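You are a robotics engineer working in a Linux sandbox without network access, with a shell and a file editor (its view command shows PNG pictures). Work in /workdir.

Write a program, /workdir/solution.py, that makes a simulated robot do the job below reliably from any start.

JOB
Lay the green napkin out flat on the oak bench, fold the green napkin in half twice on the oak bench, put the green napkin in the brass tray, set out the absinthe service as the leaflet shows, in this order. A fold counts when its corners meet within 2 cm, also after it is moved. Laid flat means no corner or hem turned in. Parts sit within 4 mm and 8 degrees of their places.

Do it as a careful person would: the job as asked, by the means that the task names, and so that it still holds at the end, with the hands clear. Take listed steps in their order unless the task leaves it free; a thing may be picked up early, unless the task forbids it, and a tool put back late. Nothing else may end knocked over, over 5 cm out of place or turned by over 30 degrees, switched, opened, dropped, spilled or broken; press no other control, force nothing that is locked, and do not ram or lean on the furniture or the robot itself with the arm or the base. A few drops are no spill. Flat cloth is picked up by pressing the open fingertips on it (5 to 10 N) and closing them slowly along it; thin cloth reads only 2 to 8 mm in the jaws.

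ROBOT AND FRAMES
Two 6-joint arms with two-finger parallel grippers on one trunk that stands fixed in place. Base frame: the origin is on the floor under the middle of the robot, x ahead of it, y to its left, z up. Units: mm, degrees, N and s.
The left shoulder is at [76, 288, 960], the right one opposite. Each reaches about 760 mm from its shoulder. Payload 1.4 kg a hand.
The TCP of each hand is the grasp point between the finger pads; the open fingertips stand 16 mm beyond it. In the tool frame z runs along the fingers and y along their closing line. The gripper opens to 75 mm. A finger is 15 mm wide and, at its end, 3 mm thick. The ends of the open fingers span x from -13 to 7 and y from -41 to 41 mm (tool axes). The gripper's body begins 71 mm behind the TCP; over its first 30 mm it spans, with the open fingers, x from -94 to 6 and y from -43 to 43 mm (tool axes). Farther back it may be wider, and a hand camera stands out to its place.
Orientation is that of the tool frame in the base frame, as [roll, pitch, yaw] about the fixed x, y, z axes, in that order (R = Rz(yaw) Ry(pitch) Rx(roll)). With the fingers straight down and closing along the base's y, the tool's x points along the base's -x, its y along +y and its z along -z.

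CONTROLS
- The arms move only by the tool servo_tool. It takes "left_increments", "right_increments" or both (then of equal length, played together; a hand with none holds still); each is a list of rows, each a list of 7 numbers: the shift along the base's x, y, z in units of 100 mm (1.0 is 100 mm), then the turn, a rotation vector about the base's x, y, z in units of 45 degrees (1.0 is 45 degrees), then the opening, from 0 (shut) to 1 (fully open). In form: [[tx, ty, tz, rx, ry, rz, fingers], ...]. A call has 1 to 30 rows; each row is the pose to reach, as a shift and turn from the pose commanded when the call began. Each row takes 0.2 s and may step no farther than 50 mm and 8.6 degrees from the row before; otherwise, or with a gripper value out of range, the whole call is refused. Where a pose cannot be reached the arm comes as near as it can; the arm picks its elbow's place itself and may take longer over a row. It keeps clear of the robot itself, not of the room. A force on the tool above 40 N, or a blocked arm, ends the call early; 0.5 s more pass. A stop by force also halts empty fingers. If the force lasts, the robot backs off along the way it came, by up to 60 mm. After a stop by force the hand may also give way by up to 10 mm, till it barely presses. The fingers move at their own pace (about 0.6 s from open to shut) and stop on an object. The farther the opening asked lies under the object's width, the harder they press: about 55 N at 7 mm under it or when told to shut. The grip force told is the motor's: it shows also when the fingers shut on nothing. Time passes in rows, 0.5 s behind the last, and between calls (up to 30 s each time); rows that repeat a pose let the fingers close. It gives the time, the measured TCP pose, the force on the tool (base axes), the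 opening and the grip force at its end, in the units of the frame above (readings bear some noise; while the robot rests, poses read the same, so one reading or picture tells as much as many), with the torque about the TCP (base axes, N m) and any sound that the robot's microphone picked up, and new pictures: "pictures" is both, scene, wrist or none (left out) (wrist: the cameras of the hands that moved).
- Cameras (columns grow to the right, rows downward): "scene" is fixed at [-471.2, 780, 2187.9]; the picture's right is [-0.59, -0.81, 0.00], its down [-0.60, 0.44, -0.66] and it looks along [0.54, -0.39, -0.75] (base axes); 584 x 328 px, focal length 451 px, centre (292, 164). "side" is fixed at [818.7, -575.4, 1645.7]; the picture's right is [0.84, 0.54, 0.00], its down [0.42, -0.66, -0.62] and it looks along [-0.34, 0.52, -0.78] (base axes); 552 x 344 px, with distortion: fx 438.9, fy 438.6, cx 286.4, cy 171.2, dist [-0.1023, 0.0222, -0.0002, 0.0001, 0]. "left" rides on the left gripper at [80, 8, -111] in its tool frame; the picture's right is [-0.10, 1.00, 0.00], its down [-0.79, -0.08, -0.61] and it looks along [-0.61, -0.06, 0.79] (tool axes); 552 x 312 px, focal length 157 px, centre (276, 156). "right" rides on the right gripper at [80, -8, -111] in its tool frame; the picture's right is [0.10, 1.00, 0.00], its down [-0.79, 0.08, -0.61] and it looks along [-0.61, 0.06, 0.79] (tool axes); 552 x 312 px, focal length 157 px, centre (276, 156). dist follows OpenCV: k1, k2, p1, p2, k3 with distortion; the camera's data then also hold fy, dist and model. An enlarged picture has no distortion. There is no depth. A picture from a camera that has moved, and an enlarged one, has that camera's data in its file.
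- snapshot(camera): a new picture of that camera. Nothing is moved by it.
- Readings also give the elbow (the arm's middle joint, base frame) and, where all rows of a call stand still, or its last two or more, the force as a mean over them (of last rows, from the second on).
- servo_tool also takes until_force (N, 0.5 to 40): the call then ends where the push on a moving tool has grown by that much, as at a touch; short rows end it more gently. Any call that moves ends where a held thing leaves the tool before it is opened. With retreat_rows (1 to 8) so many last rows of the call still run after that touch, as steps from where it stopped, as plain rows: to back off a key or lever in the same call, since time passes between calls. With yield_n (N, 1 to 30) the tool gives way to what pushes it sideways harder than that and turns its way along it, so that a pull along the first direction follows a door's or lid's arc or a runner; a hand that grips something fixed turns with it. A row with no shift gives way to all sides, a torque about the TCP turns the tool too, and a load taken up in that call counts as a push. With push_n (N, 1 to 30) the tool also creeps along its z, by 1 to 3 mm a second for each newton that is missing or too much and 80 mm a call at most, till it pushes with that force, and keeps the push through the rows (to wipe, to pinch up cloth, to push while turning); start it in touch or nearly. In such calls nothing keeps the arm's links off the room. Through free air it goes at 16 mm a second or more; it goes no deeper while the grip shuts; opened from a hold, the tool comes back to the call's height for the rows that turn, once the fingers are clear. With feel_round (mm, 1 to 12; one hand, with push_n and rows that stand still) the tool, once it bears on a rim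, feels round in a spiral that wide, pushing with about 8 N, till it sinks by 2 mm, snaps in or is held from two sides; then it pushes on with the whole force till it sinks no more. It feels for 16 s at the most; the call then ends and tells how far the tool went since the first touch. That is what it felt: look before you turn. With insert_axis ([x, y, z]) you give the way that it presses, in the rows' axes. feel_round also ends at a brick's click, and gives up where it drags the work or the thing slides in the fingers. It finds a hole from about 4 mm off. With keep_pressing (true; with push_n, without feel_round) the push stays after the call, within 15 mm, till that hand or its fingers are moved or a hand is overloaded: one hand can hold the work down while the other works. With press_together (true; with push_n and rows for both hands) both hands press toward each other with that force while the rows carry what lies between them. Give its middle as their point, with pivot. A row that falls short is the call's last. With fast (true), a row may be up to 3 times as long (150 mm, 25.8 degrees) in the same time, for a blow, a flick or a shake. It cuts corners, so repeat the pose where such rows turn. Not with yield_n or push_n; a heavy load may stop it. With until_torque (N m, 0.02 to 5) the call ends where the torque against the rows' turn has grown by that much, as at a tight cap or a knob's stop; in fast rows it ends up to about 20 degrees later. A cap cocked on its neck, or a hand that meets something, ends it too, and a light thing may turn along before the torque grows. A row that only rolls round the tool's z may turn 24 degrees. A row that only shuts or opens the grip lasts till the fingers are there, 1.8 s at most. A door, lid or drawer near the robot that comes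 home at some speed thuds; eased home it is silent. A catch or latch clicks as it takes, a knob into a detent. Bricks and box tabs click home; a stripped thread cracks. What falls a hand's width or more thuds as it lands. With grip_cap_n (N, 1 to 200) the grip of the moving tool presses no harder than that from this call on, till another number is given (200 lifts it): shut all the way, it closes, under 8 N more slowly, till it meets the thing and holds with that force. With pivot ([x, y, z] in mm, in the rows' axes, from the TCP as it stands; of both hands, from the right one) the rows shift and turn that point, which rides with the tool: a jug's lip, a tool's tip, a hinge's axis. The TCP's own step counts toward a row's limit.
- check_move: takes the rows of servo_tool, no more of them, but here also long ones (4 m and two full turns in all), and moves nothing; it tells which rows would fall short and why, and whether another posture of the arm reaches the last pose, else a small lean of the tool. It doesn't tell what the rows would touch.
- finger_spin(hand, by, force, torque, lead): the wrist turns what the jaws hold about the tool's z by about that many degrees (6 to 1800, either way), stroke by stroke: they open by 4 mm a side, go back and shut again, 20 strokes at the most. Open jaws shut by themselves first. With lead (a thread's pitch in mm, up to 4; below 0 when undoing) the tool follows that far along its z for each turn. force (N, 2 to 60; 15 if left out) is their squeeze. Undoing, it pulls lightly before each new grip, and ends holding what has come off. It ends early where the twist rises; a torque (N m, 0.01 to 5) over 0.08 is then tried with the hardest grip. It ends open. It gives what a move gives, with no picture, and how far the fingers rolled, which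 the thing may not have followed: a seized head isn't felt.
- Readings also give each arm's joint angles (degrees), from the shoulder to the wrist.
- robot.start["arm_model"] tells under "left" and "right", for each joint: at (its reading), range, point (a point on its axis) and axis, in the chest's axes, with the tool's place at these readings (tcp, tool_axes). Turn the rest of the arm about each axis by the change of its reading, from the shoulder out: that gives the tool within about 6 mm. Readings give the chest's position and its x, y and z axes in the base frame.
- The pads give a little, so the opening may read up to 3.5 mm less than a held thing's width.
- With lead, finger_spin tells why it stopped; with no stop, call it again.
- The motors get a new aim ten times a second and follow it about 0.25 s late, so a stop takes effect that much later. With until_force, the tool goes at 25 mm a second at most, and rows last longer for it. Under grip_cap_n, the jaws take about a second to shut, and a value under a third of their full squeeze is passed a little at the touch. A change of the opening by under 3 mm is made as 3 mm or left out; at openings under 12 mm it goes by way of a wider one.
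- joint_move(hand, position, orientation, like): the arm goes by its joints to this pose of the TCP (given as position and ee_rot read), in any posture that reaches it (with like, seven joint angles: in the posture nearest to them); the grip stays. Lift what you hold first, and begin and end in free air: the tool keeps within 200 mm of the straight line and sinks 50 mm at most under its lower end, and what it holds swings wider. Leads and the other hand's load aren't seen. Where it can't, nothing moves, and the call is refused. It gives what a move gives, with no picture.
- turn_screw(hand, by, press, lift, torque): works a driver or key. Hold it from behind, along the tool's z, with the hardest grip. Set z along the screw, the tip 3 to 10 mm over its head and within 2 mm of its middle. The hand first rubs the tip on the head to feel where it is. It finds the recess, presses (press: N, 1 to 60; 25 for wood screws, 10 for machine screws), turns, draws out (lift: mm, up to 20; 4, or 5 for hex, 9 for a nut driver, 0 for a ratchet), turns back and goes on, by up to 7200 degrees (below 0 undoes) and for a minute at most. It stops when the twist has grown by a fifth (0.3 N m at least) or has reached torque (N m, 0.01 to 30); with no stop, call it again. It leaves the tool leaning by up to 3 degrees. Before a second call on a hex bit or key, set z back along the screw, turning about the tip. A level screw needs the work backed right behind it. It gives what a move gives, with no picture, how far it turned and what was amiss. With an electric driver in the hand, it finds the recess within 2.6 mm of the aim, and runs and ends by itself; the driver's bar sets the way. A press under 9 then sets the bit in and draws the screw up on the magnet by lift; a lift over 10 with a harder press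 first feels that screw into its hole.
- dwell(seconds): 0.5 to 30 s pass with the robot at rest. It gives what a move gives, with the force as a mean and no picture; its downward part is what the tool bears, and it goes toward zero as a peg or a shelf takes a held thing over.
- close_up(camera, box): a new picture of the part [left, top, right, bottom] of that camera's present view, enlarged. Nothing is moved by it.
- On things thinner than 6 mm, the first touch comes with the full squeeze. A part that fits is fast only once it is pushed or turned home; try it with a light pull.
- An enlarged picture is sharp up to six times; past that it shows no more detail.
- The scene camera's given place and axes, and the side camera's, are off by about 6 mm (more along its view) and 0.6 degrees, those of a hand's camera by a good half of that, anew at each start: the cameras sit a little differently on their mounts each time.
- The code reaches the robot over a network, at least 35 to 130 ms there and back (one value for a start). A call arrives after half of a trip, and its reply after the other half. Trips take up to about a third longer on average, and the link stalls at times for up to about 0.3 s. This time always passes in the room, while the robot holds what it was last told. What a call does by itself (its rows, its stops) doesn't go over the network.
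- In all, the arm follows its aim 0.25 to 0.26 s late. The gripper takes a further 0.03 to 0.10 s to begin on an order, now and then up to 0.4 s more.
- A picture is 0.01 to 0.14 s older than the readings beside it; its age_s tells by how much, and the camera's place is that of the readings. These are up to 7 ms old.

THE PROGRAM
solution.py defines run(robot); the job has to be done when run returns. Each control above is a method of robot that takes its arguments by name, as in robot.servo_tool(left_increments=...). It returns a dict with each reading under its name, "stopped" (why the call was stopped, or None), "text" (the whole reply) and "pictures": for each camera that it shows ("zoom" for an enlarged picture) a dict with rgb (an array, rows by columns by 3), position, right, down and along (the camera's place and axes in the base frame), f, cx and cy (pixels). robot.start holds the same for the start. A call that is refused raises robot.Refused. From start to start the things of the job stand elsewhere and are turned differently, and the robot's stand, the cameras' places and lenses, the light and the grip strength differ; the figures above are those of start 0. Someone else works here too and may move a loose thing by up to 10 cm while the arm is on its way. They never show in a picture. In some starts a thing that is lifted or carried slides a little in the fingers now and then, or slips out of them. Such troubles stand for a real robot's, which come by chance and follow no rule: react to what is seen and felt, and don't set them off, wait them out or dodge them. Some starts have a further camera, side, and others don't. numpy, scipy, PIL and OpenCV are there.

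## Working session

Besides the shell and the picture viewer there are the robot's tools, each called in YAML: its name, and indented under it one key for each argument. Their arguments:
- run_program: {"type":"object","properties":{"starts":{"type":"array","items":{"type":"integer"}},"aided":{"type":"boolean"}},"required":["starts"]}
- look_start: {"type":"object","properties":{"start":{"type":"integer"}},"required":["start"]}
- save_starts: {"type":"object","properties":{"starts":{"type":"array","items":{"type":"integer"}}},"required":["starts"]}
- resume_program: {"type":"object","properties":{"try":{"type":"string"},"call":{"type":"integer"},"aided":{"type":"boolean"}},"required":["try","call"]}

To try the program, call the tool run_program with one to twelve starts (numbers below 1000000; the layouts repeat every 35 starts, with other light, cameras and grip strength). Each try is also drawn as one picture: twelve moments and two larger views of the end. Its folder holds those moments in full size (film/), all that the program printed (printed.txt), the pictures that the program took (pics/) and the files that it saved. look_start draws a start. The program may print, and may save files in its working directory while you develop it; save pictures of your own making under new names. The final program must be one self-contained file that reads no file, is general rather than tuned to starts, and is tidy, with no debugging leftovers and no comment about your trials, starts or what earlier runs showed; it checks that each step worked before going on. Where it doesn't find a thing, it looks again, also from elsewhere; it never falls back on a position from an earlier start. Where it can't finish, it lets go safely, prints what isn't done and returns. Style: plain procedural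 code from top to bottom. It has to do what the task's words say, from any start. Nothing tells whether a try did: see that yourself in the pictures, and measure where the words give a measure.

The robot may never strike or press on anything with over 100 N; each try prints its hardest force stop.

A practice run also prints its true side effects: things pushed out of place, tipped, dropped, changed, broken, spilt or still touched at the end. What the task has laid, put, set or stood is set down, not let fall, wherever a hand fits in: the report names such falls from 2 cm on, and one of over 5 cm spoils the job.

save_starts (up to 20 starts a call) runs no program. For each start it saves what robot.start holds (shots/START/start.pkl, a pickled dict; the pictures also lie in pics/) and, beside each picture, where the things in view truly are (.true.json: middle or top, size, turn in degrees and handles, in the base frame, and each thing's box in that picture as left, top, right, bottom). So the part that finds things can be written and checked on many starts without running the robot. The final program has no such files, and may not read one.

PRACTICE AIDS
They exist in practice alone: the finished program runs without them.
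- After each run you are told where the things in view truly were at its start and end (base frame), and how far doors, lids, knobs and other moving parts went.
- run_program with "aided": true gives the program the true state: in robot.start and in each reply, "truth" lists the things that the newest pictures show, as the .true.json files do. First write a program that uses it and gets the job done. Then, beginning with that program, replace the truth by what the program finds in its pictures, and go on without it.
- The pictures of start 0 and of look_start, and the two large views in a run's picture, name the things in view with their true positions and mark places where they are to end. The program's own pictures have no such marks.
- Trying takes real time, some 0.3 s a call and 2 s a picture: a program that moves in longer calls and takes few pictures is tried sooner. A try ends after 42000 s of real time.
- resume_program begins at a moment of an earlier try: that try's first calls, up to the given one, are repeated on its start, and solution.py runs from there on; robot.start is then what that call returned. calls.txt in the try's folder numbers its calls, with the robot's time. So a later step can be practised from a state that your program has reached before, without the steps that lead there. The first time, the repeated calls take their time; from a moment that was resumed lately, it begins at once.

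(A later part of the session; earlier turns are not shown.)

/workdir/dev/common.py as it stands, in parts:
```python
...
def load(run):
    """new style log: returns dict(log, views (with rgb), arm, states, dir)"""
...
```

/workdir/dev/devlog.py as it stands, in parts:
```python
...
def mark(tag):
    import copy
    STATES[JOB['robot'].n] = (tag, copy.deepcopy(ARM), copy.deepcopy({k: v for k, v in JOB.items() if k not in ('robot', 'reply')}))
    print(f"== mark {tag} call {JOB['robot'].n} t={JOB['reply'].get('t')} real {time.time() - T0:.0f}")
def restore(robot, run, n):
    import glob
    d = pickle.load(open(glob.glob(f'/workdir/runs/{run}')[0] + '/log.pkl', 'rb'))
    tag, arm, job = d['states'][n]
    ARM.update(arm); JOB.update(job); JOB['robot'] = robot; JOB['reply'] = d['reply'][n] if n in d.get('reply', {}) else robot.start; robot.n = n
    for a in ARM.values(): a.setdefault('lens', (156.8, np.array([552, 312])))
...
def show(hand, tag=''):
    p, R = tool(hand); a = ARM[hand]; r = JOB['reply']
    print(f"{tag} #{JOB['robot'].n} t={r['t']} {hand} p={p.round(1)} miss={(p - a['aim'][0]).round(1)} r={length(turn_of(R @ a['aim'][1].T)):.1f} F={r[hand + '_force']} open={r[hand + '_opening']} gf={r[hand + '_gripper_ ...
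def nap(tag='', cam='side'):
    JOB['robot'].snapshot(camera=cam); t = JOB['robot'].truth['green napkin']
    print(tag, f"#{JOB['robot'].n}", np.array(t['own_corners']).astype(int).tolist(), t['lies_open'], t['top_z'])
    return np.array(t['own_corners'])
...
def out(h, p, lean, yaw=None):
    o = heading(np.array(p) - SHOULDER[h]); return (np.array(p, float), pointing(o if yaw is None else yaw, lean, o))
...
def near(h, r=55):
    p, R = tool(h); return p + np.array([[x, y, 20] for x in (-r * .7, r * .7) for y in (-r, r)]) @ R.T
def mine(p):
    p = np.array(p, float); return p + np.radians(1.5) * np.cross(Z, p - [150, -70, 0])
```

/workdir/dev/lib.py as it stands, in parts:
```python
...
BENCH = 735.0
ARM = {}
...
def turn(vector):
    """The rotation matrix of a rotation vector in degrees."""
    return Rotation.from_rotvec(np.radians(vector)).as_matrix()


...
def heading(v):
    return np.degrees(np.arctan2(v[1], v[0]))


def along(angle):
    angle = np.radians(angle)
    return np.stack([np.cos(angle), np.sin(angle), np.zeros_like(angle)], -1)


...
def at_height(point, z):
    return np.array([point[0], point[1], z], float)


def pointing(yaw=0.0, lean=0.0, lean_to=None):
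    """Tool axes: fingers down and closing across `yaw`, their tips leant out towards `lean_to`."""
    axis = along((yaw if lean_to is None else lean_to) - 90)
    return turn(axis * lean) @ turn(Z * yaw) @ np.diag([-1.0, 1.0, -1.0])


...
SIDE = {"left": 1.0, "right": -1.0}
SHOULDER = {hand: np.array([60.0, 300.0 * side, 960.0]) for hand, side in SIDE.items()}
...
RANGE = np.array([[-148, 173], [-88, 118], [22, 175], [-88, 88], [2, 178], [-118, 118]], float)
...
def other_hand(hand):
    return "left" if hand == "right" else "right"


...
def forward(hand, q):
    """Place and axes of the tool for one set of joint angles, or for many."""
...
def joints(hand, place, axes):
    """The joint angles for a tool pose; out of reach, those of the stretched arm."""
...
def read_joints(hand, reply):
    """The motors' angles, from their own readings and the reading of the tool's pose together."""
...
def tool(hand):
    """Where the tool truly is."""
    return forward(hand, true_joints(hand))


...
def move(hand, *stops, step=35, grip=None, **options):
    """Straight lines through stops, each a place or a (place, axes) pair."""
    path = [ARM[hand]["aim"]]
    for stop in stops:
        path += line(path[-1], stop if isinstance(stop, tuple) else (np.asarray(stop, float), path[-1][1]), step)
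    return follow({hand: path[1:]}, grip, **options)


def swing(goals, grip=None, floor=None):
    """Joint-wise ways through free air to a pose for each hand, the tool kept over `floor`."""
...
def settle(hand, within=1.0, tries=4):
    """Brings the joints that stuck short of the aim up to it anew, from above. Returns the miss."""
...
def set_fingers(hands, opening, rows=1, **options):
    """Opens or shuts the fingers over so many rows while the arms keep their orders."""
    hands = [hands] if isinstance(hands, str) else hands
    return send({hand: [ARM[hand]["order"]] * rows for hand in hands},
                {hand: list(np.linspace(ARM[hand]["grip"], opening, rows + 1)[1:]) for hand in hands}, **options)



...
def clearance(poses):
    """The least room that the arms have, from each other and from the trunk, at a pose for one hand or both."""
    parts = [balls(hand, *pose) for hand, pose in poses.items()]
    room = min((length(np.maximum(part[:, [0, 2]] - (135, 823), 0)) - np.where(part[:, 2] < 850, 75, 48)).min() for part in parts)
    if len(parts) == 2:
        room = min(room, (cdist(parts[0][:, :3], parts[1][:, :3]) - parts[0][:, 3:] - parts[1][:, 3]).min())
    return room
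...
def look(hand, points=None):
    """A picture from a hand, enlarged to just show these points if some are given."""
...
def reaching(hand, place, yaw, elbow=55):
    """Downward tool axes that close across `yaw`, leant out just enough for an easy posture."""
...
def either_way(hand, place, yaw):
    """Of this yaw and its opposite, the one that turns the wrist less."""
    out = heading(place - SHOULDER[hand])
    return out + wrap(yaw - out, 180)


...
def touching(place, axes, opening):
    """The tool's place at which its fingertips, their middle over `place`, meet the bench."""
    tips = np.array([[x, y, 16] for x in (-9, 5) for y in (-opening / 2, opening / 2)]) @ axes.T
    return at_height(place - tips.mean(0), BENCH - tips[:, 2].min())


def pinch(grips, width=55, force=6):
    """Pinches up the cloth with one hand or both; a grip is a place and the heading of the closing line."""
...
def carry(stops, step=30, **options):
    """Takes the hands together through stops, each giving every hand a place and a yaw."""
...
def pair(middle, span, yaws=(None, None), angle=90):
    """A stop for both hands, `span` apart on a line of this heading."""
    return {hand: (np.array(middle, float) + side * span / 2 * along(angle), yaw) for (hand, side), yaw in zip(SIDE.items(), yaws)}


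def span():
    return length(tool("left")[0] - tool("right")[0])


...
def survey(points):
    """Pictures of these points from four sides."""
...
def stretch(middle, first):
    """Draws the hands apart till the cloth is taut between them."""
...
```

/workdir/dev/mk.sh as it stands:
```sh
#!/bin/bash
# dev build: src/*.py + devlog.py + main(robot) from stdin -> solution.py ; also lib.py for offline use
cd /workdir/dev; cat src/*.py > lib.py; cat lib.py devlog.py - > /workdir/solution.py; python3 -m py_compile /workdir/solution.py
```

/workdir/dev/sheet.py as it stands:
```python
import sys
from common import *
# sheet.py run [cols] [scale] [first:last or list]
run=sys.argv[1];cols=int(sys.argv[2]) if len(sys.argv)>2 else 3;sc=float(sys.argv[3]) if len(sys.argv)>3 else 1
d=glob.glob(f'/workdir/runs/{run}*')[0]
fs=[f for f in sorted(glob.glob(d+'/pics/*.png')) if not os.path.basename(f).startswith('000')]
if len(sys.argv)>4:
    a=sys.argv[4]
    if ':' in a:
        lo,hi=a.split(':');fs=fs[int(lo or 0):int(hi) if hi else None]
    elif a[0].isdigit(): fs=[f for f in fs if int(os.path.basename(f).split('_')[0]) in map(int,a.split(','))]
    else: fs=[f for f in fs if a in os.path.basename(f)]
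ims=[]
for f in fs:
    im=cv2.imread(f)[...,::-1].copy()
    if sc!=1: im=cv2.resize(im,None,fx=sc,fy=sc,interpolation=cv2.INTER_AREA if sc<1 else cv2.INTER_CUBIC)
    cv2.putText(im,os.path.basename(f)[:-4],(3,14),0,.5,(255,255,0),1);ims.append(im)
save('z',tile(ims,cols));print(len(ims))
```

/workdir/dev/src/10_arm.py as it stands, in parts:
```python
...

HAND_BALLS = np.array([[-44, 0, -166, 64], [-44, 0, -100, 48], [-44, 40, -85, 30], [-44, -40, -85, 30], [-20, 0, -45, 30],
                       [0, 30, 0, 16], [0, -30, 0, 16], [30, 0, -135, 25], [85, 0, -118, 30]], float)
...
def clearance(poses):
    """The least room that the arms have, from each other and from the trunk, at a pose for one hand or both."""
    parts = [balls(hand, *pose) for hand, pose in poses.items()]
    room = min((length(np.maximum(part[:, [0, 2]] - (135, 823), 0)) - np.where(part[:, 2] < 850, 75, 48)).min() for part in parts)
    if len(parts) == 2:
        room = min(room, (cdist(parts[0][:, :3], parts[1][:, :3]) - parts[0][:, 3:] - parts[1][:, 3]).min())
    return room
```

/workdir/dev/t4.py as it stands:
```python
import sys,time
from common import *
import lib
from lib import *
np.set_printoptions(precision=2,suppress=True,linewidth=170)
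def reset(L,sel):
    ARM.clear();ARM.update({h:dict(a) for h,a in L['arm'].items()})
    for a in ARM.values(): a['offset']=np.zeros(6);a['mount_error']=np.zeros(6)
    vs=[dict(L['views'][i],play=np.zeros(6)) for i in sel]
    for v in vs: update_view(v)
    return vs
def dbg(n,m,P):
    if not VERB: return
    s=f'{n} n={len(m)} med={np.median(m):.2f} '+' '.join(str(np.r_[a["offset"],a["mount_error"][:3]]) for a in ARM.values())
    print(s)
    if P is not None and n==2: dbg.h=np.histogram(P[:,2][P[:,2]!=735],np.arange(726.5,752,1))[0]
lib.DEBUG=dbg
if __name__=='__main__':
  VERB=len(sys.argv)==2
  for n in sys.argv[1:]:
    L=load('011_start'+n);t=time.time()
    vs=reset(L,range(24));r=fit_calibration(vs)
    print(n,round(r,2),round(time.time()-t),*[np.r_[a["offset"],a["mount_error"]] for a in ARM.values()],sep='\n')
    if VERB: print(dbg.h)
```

View /workdir/view/z.png

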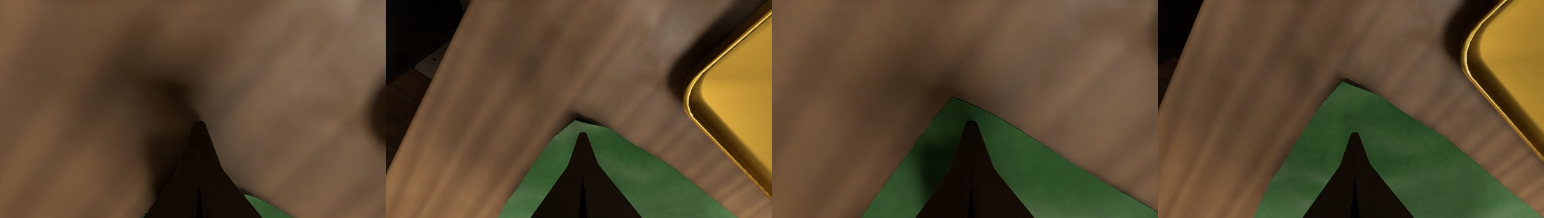

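```bash
cd /workdir/dev
./mk.sh <<'E'
def main(robot):
    restore(robot,'029_start0',132)
    swing({'right':out('right',[330,-250,1000],10)})
    h='left'; a=np.array([335,190,735.]); b=np.array([268,262,735.])
    axes=reaching(h,at_height(a,751),either_way(h,a,135))
    A,B=touching(a,axes,40),touching(b,axes,40)
    swing({h:(A+100*Z,axes)},grip=0); move(h,A+15*Z); move(h,A+3*Z,step=5,free=False)
    move(h,B+3*Z,step=10,free=False);move(h,B+60*Z); c=mine(nap())
    pinch({'left':(c[3]+12*along(0)+12*along(-90),0),'right':(c[2]+12*along(10)+12*along(100),10)},width=50); nap(); mark('two')
    carry([pair((400,85,900),330,(-90,90)),pair((600,85,1140),330)]); stretch((600,85,1140),320); nap()
    w=span()
    carry([pair((630,85,1110),w),pair((285,85,775),w),pair((262,85,758),w)],step=22); nap()
    for h in SIDE: show(h); look(h,near(h))
    set_fingers(list(SIDE),60,rows=3); nap()
    for h in SIDE: look(h,near(h))
    carry([pair((262,85,800),w),pair((290,85,920),w)])
    survey(np.array([[x,y,735.] for x in (230,650) for y in (-120,290)])); nap(); mark('flat')
E
```

```text
(no output)
```

resume_program:
  try: "029_start0"
  call: 132
  aided: true

```text
start 0: the program ran to its end; ended at 313 s after 41 calls; force stops 0; side effects: none; picture: runs/031_start0/film.png
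truly, at the start (base frame, mm): green napkin middle [499.0, 104.0, 758.0], its own corners [[436.0, 115.0, 736.0], [488.0, -4.0, 736.0], [492.0, 109.0, 806.0], [510.0, 226.0, 736.0]], 18% lying open; oak bench top [587.0, 220.0, 735.0], turned -90.0 degrees; linen tray top [439.0, 413.0, 739.0], turned -93.0 degrees; walnut serving plank middle [515.0, -259.0, 766.0], turned -91.0 degrees; reservoir glass middle [247.0, -173.0, 789.0], turned 176.0 degrees; small carafe middle [411.0, -188.0, 800.0], turned -63.0 degrees; absinthe miniature middle [394.0, -285.0, 784.0], turned -148.0 degrees; dripper bowl middle [282.0, -248.0, 756.0], turned -173.0 degrees; absinthe sugar cube middle [304.0, -149.0, 752.0], turned -151.0 degrees; carafe stopper middle [294.0, -391.0, 759.0], turned 71.0 degrees; stirrer middle [369.0, -371.0, 803.0], turned -91.0 degrees; absinthe board middle [401.0, -258.0, 753.0], turned -91.0 degrees; brass tray middle [439.0, 413.0, 746.0], turned -93.0 degrees
truly, at the end (base frame, mm): green napkin middle [419.0, 80.0, 736.0], its own corners [[606.0, 255.0, 743.0], [581.0, -88.0, 752.0], [237.0, -104.0, 736.0], [246.0, 257.0, 755.0]], 97% lying open; oak bench top [587.0, 220.0, 735.0], turned -90.0 degrees; linen tray top [439.0, 413.0, 739.0], turned -93.0 degrees; walnut serving plank middle [515.0, -259.0, 766.0], turned -91.0 degrees; reservoir glass middle [247.0, -173.0, 789.0], turned 176.0 degrees; small carafe middle [411.0, -188.0, 800.0], turned -63.0 degrees; absinthe miniature middle [394.0, -285.0, 784.0], turned -148.0 degrees; dripper bowl middle [282.0, -248.0, 756.0], turned -173.0 degrees; absinthe sugar cube middle [304.0, -149.0, 752.0], turned -151.0 degrees; carafe stopper middle [294.0, -391.0, 759.0], turned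 71.0 degrees; stirrer middle [369.0, -371.0, 803.0], turned -91.0 degrees; brass tray middle [439.0, 413.0, 746.0], turned -93.0 degrees; absinthe board middle [401.0, -258.0, 753.0], turned -91.0 degrees; absinthe leaflet middle [847.0, 383.0, 868.0], turned -74.0 degrees
 #139 [[646, 239, 746], [622, -75, 737], [337, -122, 736], [279, 239, 748]] 0.85 771.0
pressed #143 t=270.1 left p=[283.9 231.5 751. ] miss=[ 1.  -0.8  0. ] r=0.4 F=[-2.2, 0.1, 6.9] open=50.2 gf=0.0
pressed #144 t=270.1 right p=[ 349.3 -105.4  753. ] miss=[ 0.8 -0.2  2. ] r=0.3 F=[-2.7, -0.9, 8.3] open=49.7 gf=0.0
!! call 146 stopped in row 8 (left hand): the held thing left the tool; the commanded pose is now the measured one []
up #149 t=283.9 left p=[284.9 232.5 791.8] miss=[2.  0.1 0.8] r=0.3 F=[-0.1, 0.1, -1.0] open=2.0 gf=55.0
up #150 t=283.9 right p=[ 348.5 -104.4  787.8] miss=[ 0.1  0.7 -3.2] r=0.4 F=[-0.8, -0.4, -2.1] open=1.8 gf=54.3
 #152 [[623, 259, 744], [612, -64, 760], [349, -120, 769], [288, 222, 796]] 0.85 796.0
== mark two call 152 t=283.9 real 88
350 350 [2.5, 0.4, 2.2] [1.6, 2.6, 1.8] 2.0 1.8
380 363 [1.7, -3.9, 1.4] [0.0, 2.6, -0.8] 2.0 1.8
 #156 [[626, 242, 783], [624, -104, 810], [613, -110, 1121], [600, 248, 1137]] 0.09 1137.0
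 #159 [[607, 255, 743], [581, -88, 752], [260, -105, 738], [266, 252, 762]] 0.94 762.0
 #159 t=300.8 left p=[262.9 262.3 757. ] miss=[ 0.9 -4.2 -1. ] r=1.6 F=[-0.2, -0.1, 1.5] open=2.0 gf=55.0
 #160 t=300.8 right p=[259.4 -91.7 755.9] miss=[-2.6  4.9 -2.1] r=1.6 F=[0.4, 0.7, 1.0] open=1.8 gf=54.0
 #163 [[606, 255, 743], [581, -88, 752], [237, -104, 736], [246, 256, 755]] 0.97 755.0
 #173 [[606, 255, 743], [581, -88, 752], [237, -104, 736], [246, 257, 755]] 0.97 755.0
== mark flat call 173 t=313.2 real 164
```

```bash
cd /workdir/dev && python3 sheet.py 031 5 0.55 2:
```

```text
17
```

View /workdir/view/z.png

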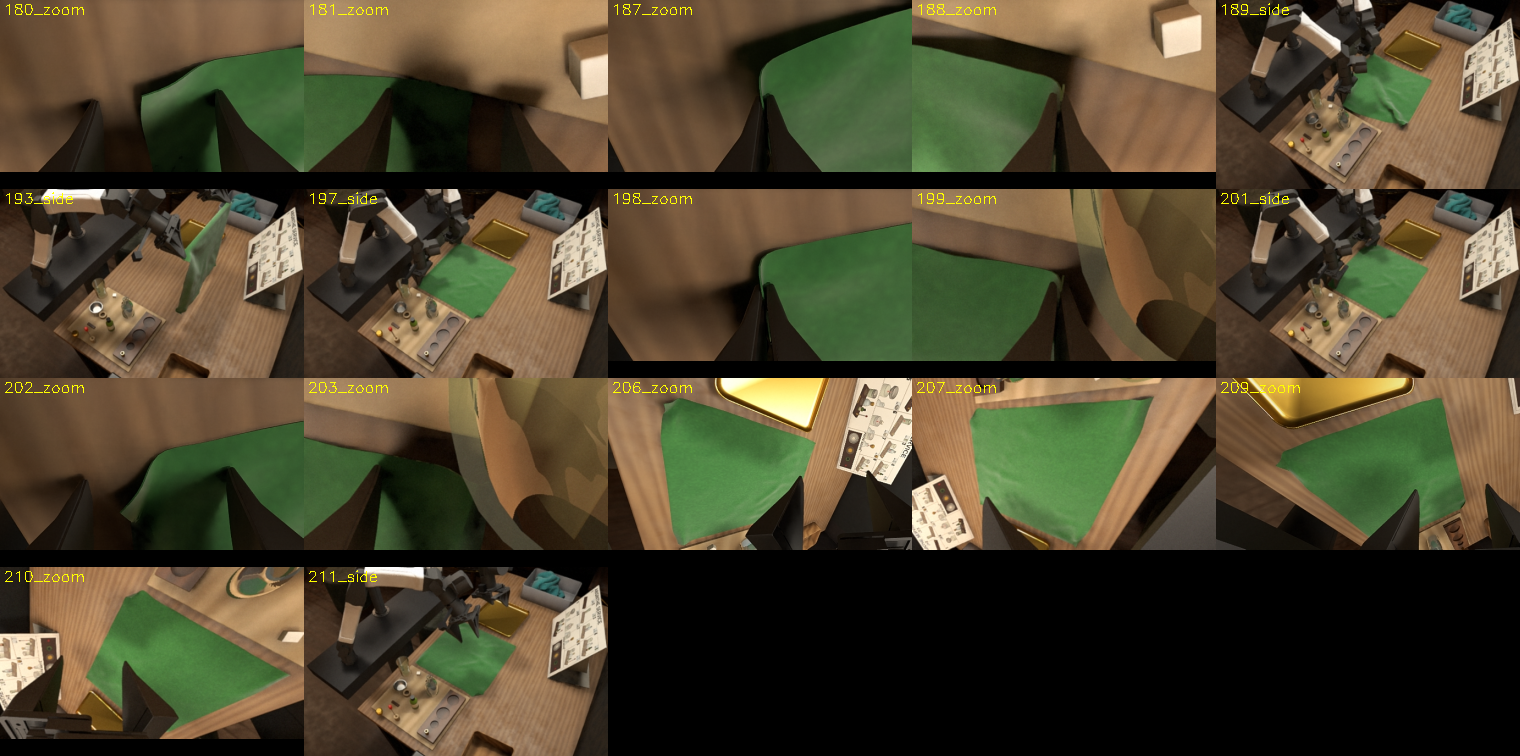

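```bash
cd /workdir/dev
./mk.sh </dev/null; cat > t15.py <<'E'
from t4 import *
from scipy.optimize import minimize
L=load('019_start0');ARM.update(L['arm'])
for a in ARM.values(): a['offset']=np.zeros(6)
def ax(yaw,tx,ty): return turn([tx,ty,0])@pointing(yaw)
def margin(P):
    m=clearance(P)
    for h,(p,R) in P.items():
        q=joints(h,p,R);m=min(m,4*min((q-RANGE[:,0]).min(),(RANGE[:,1]-q).min()),3*(q[2]-42),4*(58-np.degrees(np.arccos(-R[2,2]))))
    return m
rng=np.random.default_rng(0)
def best(f,n,scale):
    b=max(((f(x),tuple(x)) for x in rng.uniform(-1,1,(60,n))*scale));r=minimize(lambda x:-f(x),b[1],method='Nelder-Mead',options=dict(maxfev=160,initial_simplex=np.r_[[b[1]],np.array(b[1])+np.diag(scale*np.ones(n))*.25]));return -r.fun,r.x
for xn,xf in((265,545),(265,410),(330,475)):
  for far in SIDE:
    near=other_hand(far)
    for y in(-150,-30,90,220,330):
        pl={far:np.array([xf,y,752.]),near:np.array([xn,y,752.])}
        o={h:heading(pl[h]-SHOULDER[h]) for h in pl}
        m1,x1=best(lambda x:margin({h:(pl[h],pointing(o[h]+x[2*k],x[2*k+1],o[h]+x[2*k])) for k,h in enumerate(SIDE)}),4,np.array([100,45,100,45]))
        print(xn,xf,'far='+far,y,'pinch',round(m1),[(round(o[h]+x1[2*k]),round(x1[2*k+1])) for k,h in enumerate(SIDE)])
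E
time python3 t15.py
```

```text
265 545 far=left -150 pinch 32 [(-43, 50), (132, 32)]
265 545 far=left -30 pinch 33 [(-73, 49), (46, 1)]
265 545 far=left 90 pinch 41 [(-93, 35), (-25, -8)]
265 545 far=left 220 pinch 34 [(-34, 31), (134, 50)]
265 545 far=left 330 pinch -85 [(101, 18), (153, -44)]
265 545 far=right -150 pinch 42 [(-154, 35), (81, 47)]
265 545 far=right -30 pinch 44 [(-158, 28), (86, 36)]
265 545 far=right 90 pinch 37 [(-144, 30), (68, 44)]
265 545 far=right 220 pinch -85 [(77, 5), (35, 19)]
265 545 far=right 330 pinch -85 [(108, 30), (97, -39)]
265 410 far=left -150 pinch 32 [(-111, 50), (-50, -21)]
265 410 far=left -30 pinch 27 [(68, -1), (69, 11)]
265 410 far=left 90 pinch 42 [(58, -47), (162, 25)]
265 410 far=left 220 pinch 29 [(-51, -17), (118, 50)]
265 410 far=left 330 pinch 21 [(64, -34), (96, 53)]
265 410 far=right -150 pinch 35 [(-139, 49), (-51, -49)]
265 410 far=right -30 pinch 39 [(-148, 29), (124, 48)]
265 410 far=right 90 pinch 37 [(-144, 30), (120, 46)]
265 410 far=right 220 pinch 31 [(54, -29), (92, 50)]
265 410 far=right 330 pinch -85 [(106, 16), (97, -31)]
330 475 far=left -150 pinch 49 [(-83, 46), (60, 46)]
330 475 far=left -30 pinch 58 [(-108, 44), (66, 43)]
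330 475 far=left 90 pinch 62 [(66, -33), (65, 33)]
330 475 far=left 220 pinch 58 [(80, 6), (64, 42)]
330 475 far=left 330 pinch -85 [(101, 14), (143, -34)]
330 475 far=right -150 pinch 62 [(-66, 39), (-64, -34)]
330 475 far=right -30 pinch 55 [(-63, 44), (42, 11)]
330 475 far=right 90 pinch 54 [(-63, 44), (97, 44)]
330 475 far=right 220 pinch -85 [(83, -28), (89, -3)]
330 475 far=right 330 pinch -85 [(105, -39), (-4, 8)]
real	0m5.131s
user	0m5.009s
sys	0m0.127s
```

```bash
cd /workdir/dev && cat >> src/30_cloth.py <<'E'


def wipe(hand, start, end, height=3):
    """Strokes the shut fingertips just over the bench."""
    axes = reaching(hand, at_height(end, BENCH + 16), heading(end - SHOULDER[hand]))
    start, end = touching(start, axes, 0), touching(end, axes, 0)
    swing({hand: (start + 100 * Z, axes)}, grip=0)
    move(hand, start + 15 * Z)
    settle(hand, 1.5)
    move(hand, start + height * Z, step=5, free=False)
    move(hand, end + height * Z, step=12, free=False)
    move(hand, end + 100 * Z)
E
./mk.sh <<'E'
def main(robot):
    restore(robot,'031_start0',173)
    swing({'left':out('left',[300,380,1000],10)})
    c=mine([606,-112,735]); wipe('right',c+90*along(135),c-8*along(135)); nap()
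    swing({'right':out('right',[330,-250,1000],10)})
    c=mine([238,264,735]); wipe('left',c+90*along(-45),c-8*along(-45)); c=mine(nap()); mark('wiped')
    pinch({'left':([250,c[3][1]-65,735],0),'right':([250,c[2][1]+65,735],0)},width=50); nap(); mark('two')
    w=span(); y=(tool('left')[0][1]+tool('right')[0][1])/2; x0=238; x1=(c[0][0]+c[1][0])/2-12
    arc=[pair(((x0+x1)/2-(x1-x0)/2*np.cos(a),y,760+130*np.sin(a)),w,(-90,90)) for a in np.radians([30,60,90,120,150,165,180])]
    carry(arc,step=22); nap()
    for h in SIDE: show(h); look(h,near(h))
    set_fingers(list(SIDE),60,rows=3); nap()
    for h in SIDE: look(h,near(h))
    carry([pair((x1+10,y,800),w),pair((x1-30,y,920),w)])
    survey(np.array([[x,y,735.] for x in (380,650) for y in (-120,290)])); nap(); mark('folded')
E
```

```text
(no output)
```

resume_program:
  try: "031_start0"
  call: 173
  aided: true

```text
start 0: the program ran to its end; ended at 384 s after 44 calls; force stops 0; side effects: none; picture: runs/032_start0/film.png
truly, at the start (base frame, mm): green napkin middle [499.0, 104.0, 758.0], its own corners [[436.0, 115.0, 736.0], [488.0, -4.0, 736.0], [492.0, 109.0, 806.0], [510.0, 226.0, 736.0]], 18% lying open; oak bench top [587.0, 220.0, 735.0], turned -90.0 degrees; linen tray top [439.0, 413.0, 739.0], turned -93.0 degrees; walnut serving plank middle [515.0, -259.0, 766.0], turned -91.0 degrees; reservoir glass middle [247.0, -173.0, 789.0], turned 176.0 degrees; small carafe middle [411.0, -188.0, 800.0], turned -63.0 degrees; absinthe miniature middle [394.0, -285.0, 784.0], turned -148.0 degrees; dripper bowl middle [282.0, -248.0, 756.0], turned -173.0 degrees; absinthe sugar cube middle [304.0, -149.0, 752.0], turned -151.0 degrees; carafe stopper middle [294.0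, -391.0, 759.0], turned 71.0 degrees; stirrer middle [369.0, -371.0, 803.0], turned -91.0 degrees; absinthe board middle [401.0, -258.0, 753.0], turned -91.0 degrees; brass tray middle [439.0, 413.0, 746.0], turned -93.0 degrees
truly, at the end (base frame, mm): green napkin middle [488.0, 24.0, 738.0], its own corners [[679.0, 190.0, 743.0], [627.0, -146.0, 751.0], [295.0, -119.0, 736.0], [317.0, 200.0, 753.0]], 88% lying open; oak bench top [587.0, 220.0, 735.0], turned -90.0 degrees; linen tray top [439.0, 413.0, 739.0], turned -93.0 degrees; walnut serving plank middle [515.0, -259.0, 766.0], turned -91.0 degrees; reservoir glass middle [247.0, -173.0, 789.0], turned 176.0 degrees; small carafe middle [411.0, -188.0, 800.0], turned -63.0 degrees; absinthe miniature middle [394.0, -285.0, 784.0], turned -148.0 degrees; dripper bowl middle [282.0, -248.0, 756.0], turned -173.0 degrees; absinthe sugar cube middle [304.0, -149.0, 752.0], turned -151.0 degrees; carafe stopper middle [294.0, -391.0, 759.0], turned 71.0 degrees; stirrer middle [369.0, -371.0, 803.0], turned -91.0 degrees; brass tray middle [439.0, 413.0, 746.0], turned -93.0 degrees; absinthe board middle [401.0, -258.0, 753.0], turned -91.0 degrees; absinthe leaflet middle [847.0, 383.0, 868.0], turned -74.0 degrees
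, approached as far as the arm can: row 1 (row 1: the arm would meet the other arm; short by 24.0 mm and 3.0 degrees)', 'right hand out of reach, approached as far as the arm can: row 1 (row 1: the arm would meet the other arm; short by 24.0 mm and 3.0 degrees)']
!! call 192 None ['right hand out of reach, approached as far as the arm can: row 4 (row 4: the arm would meet the other arm; short by 4.0 mm and 1.0 degrees)']
!! call 193 stopped in row 1 (left hand): the arm was blocked (forearm on the other arm); the commanded pose is now the measured one ['left hand out of reach, approached as far as the arm can: row 1 (row 1: the arm would meet the other arm; short by 26.0 mm and 3.0 degrees)', 'right hand out of reach, approached as far as the arm can: row 1 (row 1: the arm would meet the other arm; short by 25.0 mm and 3.0 degrees)']
pressed #193 t=358.3 left p=[248.5 171.5 835.3] miss=[ 0.1 -0.5 -0.4] r=0.2 F=[0.0, -0.1, -0.4] open=50.6 gf=0.0
pressed #194 t=358.3 right p=[267.8 -85.5 854.7] miss=[ 0.5  0.7 -0.5] r=0.2 F=[-0.6, 0.0, -0.2] open=50.6 gf=0.0
!! call 197 None ['right hand out of reach, approached as far as the arm can: row 1 (row 1: the arm would meet the other arm; short by 8.0 mm and 1.0 degrees)']
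!! call 198 stopped in row 1 (left hand): the arm was blocked (forearm on the other arm); the commanded pose is now the measured one ['left hand out of reach, approached as far as the arm can: row 1 (row 1: the arm would meet the other arm; short by 19.0 mm and 4.0 degrees)', 'right hand out of reach, approached as far as the arm can: row 1 (row 1: the arm would meet the other arm; short by 25.0 mm and 5.0 degrees)']
up #198 t=363.6 left p=[242.6 171.6 809.6] miss=[0. 0. 0.] r=0.0 F=[0.4, 0.7, 0.3] open=0.0 gf=42.6
up #199 t=363.6 right p=[261.4 -92.8 835.7] miss=[0. 0. 0.] r=0.0 F=[0.2, 0.7, -0.2] open=0.0 gf=42.5
 #201 [[680, 190, 743], [627, -146, 751], [295, -119, 736], [317, 200, 753]] 0.88 766.0
== mark two call 201 t=363.6 real 234
 #203 [[680, 190, 743], [627, -146, 751], [295, -119, 736], [317, 200, 753]] 0.88 766.0
 #203 t=370.4 left p=[638.5 172.2 760.9] miss=[-0.6 -0.3  0.9] r=0.2 F=[-4.5, 0.4, 0.5] open=0.0 gf=42.0
 #204 t=370.4 right p=[637.7 -92.5 758.3] miss=[-1.4  1.2 -1.7] r=0.4 F=[-3.6, -0.7, 0.9] open=0.0 gf=41.9
 #207 [[679, 190, 743], [627, -146, 751], [295, -119, 736], [317, 200, 753]] 0.88 766.0
 #217 [[679, 190, 743], [627, -146, 751], [295, -119, 736], [317, 200, 753]] 0.88 766.0
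== mark folded call 217 t=383.3 real 259
```

```bash
cd /workdir/dev && python3 sheet.py 032 5 0.55 3:
```

```text
16
```

View /workdir/view/z.png

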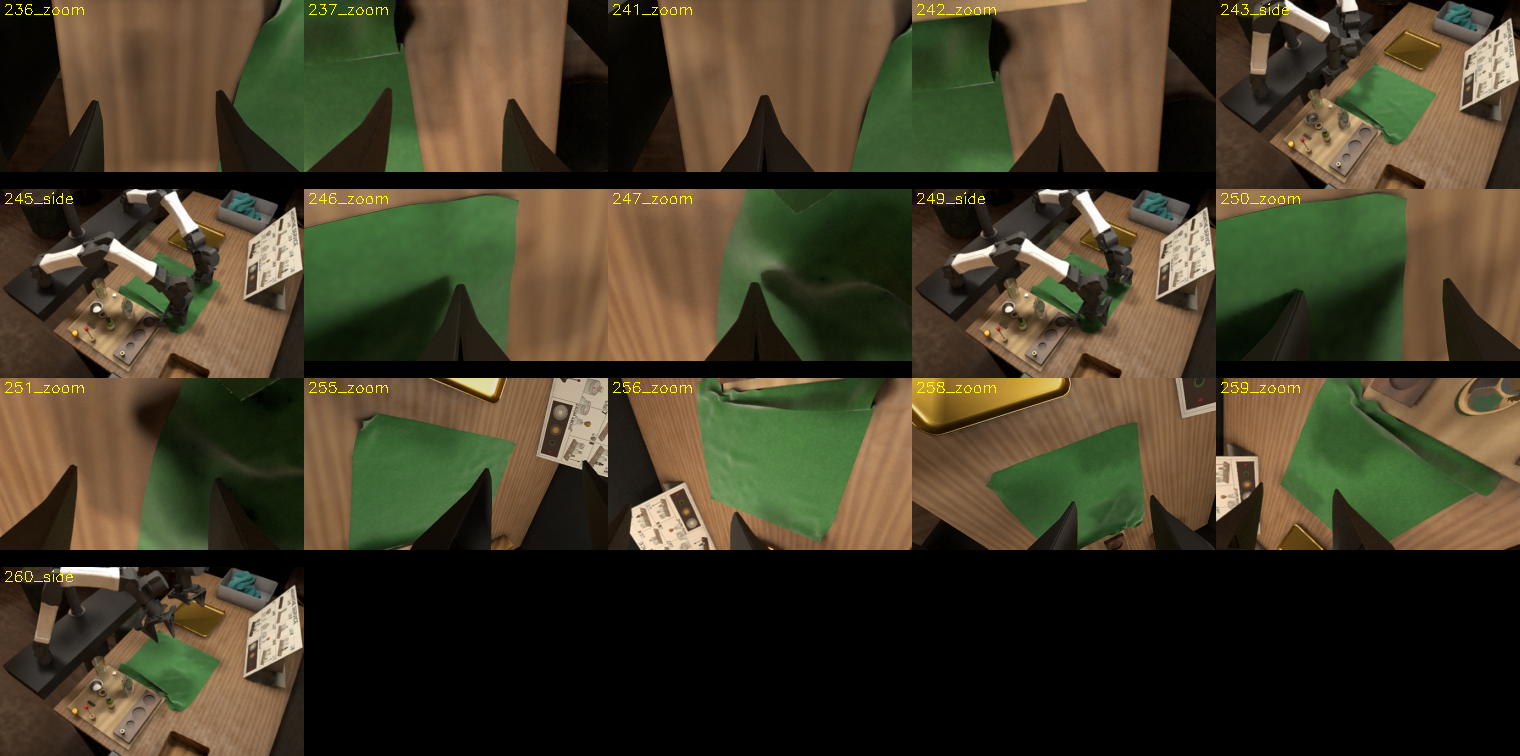

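```bash
cd /workdir/dev && cut -c1-170 ../runs/032_start0/printed.txt | head -8; ./mk.sh </dev/null; python3 - <<'E'
from t4 import *
L=load('032_start0');ARM.update(L['arm'])
for k,(n,kw,r,p) in enumerate(L['log'][:22]):
    if n=='servo_tool':
        h='right' if k<9 else 'left'
        P={h:forward(h,read_joints(h,r)+ARM[h]['offset']) for h in SIDE}
        print(k+173,P[h][0].round(1),r[h+'_force'],round(clearance(P)),*( [P['right'][0].round(),r['left_joint angles'],r['right_joint angles']] if k>16 else []))
E
```

```text
 #182 [[680, 190, 743], [627, -146, 751], [295, -119, 736], [319, 199, 755]] 0.88 766.0
!! call 187 None ["left hand out of reach, approached as far as the arm can: row 6 (row 6: the arm would meet the robot's body; short by 11.0 mm and 0.0 degrees)"]
 #189 [[680, 190, 743], [627, -146, 751], [295, -119, 736], [317, 200, 753]] 0.88 766.0
== mark wiped call 189 t=352.6 real 222
!! call 190 None ['left hand out of reach, approached as far as the arm can: row 11 (row 11: the arm would meet the other arm; short by 4.0 mm and 2.0 degrees)', 'right h
!! call 191 stopped in row 1 (left hand): the arm was blocked (forearm on the other arm); the commanded pose is now the measured one ['left hand out of reach, approached 
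!! call 192 None ['right hand out of reach, approached as far as the arm can: row 4 (row 4: the arm would meet the other arm; short by 4.0 mm and 1.0 degrees)']
!! call 193 stopped in row 1 (left hand): the arm was blocked (forearm on the other arm); the commanded pose is now the measured one ['left hand out of reach, approached 
174 [ 499.3  -33.1 1010.8] [-2.4, -0.2, -0.4] 190
175 [535.6 -39.2 856.8] [-0.3, 0.0, 1.0] 190
176 [536.1 -40.4 769.8] [0.4, 0.2, 1.1] 190
177 [536.9 -39.9 769.7] [0.5, -0.1, 0.3] 190
178 [537.8 -39.2 770.1] [0.4, 0.7, 1.0] 190
179 [537.5 -38.8 759.4] [0.9, -0.7, 1.6] 190
180 [ 606.4 -106.3  759.3] [-4.1, -0.2, 0.8] 190
181 [ 606.2 -110.4  855.2] [-0.2, 0.4, -1.7] 190
183 [ 301.8  381.6 1001.6] [1.2, 0.2, 0.6] 190
184 [292.7 201.3 852.2] [-0.2, 0.3, 0.7] 108
185 [292.8 202.7 766.9] [0.1, 0.1, 1.2] 47
186 [292.5 201.7 755.4] [-0.3, 0.3, 0.6] 41
187 [253.4 242.9 754.8] [0.9, -1.1, -0.9] 12
188 [226.1 273.3 852.1] [0.6, -0.1, -1.3] 43
190 [252.8 168.3 854.5] [-1.5, 2.0, -0.5] 40 [272. -78. 873.] [41.5, 6.1, 0.0, 128.3, 44.6, 89.3, -33.4] [47.7, 19.5, 0.0, 107.6, 53.4, 86.6, -26.1]
191 [252.9 169.5 854. ] [-0.1, -0.4, 1.0] 41 [273. -78. 872.] [41.4, 6.2, 0.0, 128.4, 44.7, 89.4, -34.1] [47.6, 19.7, 0.0, 107.5, 53.4, 86.6, -26.5]
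192 [249.6 170.1 836.8] [-0.7, 0.5, 1.0] 11 [268. -84. 857.] [42.2, 8.8, 0.0, 130.3, 41.3, 89.8, -34.4] [47.8, 21.1, 0.0, 109.7, 51.6, 86.7, -27.1]
193 [249.5 170.4 836.6] [0.0, -0.1, -0.4] 11 [268. -85. 857.] [42.1, 8.8, 0.0, 130.3, 41.3, 89.7, -34.5] [47.7, 21.2, 0.0, 109.7, 51.8, 86.7, -27.1]
```

```bash
cd /workdir/dev
sed -i 's/HAND_BALLS = np.array(\[\[-44, 0, -166, 64\]/HAND_BALLS = np.array([[-44, 0, -235, 84], [-44, 0, -166, 70]/; s/np.where(part\[:, 2\] < 850, 75, 48)/75/' src/10_arm.py
./mk.sh <<'E'
def main(robot):
    restore(robot,'031_start0',173)
    c=mine(nap()); c[3]=mine([238,264,735]); c[1]=mine([606,-112,735])
    pinch({'left':(c[3]+[14,-38,0],0),'right':(c[2]+[14,38,0],0)},width=50); nap(); mark('two')
    w=span(); y=(tool('left')[0][1]+tool('right')[0][1])/2; x0=248; x1=(c[0][0]+c[1][0])/2-15
    arc=[pair(((x0+x1)/2-(x1-x0)/2*np.cos(a),y,760+130*np.sin(a)),w,(-90,90)) for a in np.radians([30,60,90,120,150,165,180])]
    carry(arc[:3],step=22); nap()
    carry(arc[3:],step=22); nap()
    for h in SIDE: show(h); look(h,near(h))
    set_fingers(list(SIDE),60,rows=3); nap()
    for h in SIDE: look(h,near(h))
    carry([pair((x1+10,y,800),w),pair((x1-30,y,920),w)])
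    survey(np.array([[x,y,735.] for x in (380,650) for y in (-120,290)])); nap(); mark('folded')
E
```

```text
(no output)
```

resume_program:
  try: "031_start0"
  call: 173
  aided: true

```text
start 0: the program ran to its end; ended at 366 s after 31 calls; force stops 0; side effects: none; picture: runs/033_start0/film.png
truly, at the start (base frame, mm): green napkin middle [499.0, 104.0, 758.0], its own corners [[436.0, 115.0, 736.0], [488.0, -4.0, 736.0], [492.0, 109.0, 806.0], [510.0, 226.0, 736.0]], 18% lying open; oak bench top [587.0, 220.0, 735.0], turned -90.0 degrees; linen tray top [439.0, 413.0, 739.0], turned -93.0 degrees; walnut serving plank middle [515.0, -259.0, 766.0], turned -91.0 degrees; reservoir glass middle [247.0, -173.0, 789.0], turned 176.0 degrees; small carafe middle [411.0, -188.0, 800.0], turned -63.0 degrees; absinthe miniature middle [394.0, -285.0, 784.0], turned -148.0 degrees; dripper bowl middle [282.0, -248.0, 756.0], turned -173.0 degrees; absinthe sugar cube middle [304.0, -149.0, 752.0], turned -151.0 degrees; carafe stopper middle [294.0, -391.0, 759.0], turned 71.0 degrees; stirrer middle [369.0, -371.0, 803.0], turned -91.0 degrees; absinthe board middle [401.0, -258.0, 753.0], turned -91.0 degrees; brass tray middle [439.0, 413.0, 746.0], turned -93.0 degrees
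truly, at the end (base frame, mm): green napkin middle [518.0, 81.0, 737.0], its own corners [[586.0, 262.0, 741.0], [562.0, -79.0, 736.0], [590.0, -108.0, 740.0], [609.0, 236.0, 760.0]], 46% lying open; oak bench top [587.0, 220.0, 735.0], turned -90.0 degrees; linen tray top [439.0, 413.0, 739.0], turned -93.0 degrees; walnut serving plank middle [515.0, -259.0, 766.0], turned -91.0 degrees; reservoir glass middle [247.0, -173.0, 789.0], turned 176.0 degrees; small carafe middle [411.0, -188.0, 800.0], turned -63.0 degrees; absinthe miniature middle [394.0, -285.0, 784.0], turned -148.0 degrees; dripper bowl middle [282.0, -248.0, 756.0], turned -173.0 degrees; absinthe sugar cube middle [304.0, -149.0, 752.0], turned -151.0 degrees; carafe stopper middle [294.0, -391.0, 759.0], turned 71.0 degrees; stirrer middle [369.0, -371.0, 803.0], turned -91.0 degrees; brass tray middle [439.0, 413.0, 746.0], turned -93.0 degrees; absinthe board middle [401.0, -258.0, 753.0], turned -91.0 degrees; absinthe leaflet middle [847.0, 383.0, 868.0], turned -74.0 degrees
 #174 [[606, 255, 743], [581, -88, 752], [237, -104, 736], [246, 257, 755]] 0.97 755.0
pressed #178 t=322.8 left p=[244.  229.8 751.2] miss=[ 0.7 -0.5  0.2] r=0.2 F=[-2.9, 0.7, 6.2] open=49.7 gf=0.0
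pressed #179 t=322.8 right p=[250.9 -66.7 753.2] miss=[-1.  -1.   2.2] r=0.3 F=[-0.3, -0.1, 10.9] open=49.7 gf=0.1
up #183 t=345.5 left p=[247.4 227.7 791.9] miss=[ 4.2 -2.6  0.9] r=0.8 F=[-0.2, 1.3, -0.9] open=2.0 gf=54.6
up #184 t=345.5 right p=[253.  -63.5 790.1] miss=[ 1.2  2.2 -0.9] r=0.4 F=[0.9, 0.3, -1.2] open=1.8 gf=55.3
 #186 [[587, 261, 742], [567, -84, 752], [254, -100, 771], [255, 243, 803]] 0.92 803.0
== mark two call 186 t=345.5 real 98
 #188 [[587, 261, 743], [567, -84, 752], [419, -101, 872], [429, 241, 899]] 0.55 899.0
 #190 [[586, 263, 740], [564, -77, 736], [593, -102, 742], [593, 238, 771]] 0.46 771.0
 #190 t=353.4 left p=[588.7 228.3 760. ] miss=[1.4 0.6 0. ] r=0.1 F=[-3.3, 0.5, 0.0] open=2.0 gf=55.2
 #191 t=353.4 right p=[587.7 -63.6 763.1] miss=[ 0.4 -0.1  3.1] r=0.1 F=[-1.8, -0.2, 1.2] open=2.0 gf=55.0
 #194 [[586, 262, 741], [563, -77, 736], [594, -107, 741], [608, 236, 760]] 0.47 760.0
 #204 [[586, 262, 741], [562, -79, 736], [590, -108, 740], [609, 236, 760]] 0.46 760.0
== mark folded call 204 t=365.7 real 146
```

```bash
cd /workdir/dev && python3 sheet.py 033 5 0.55 2:
```

```text
17
```

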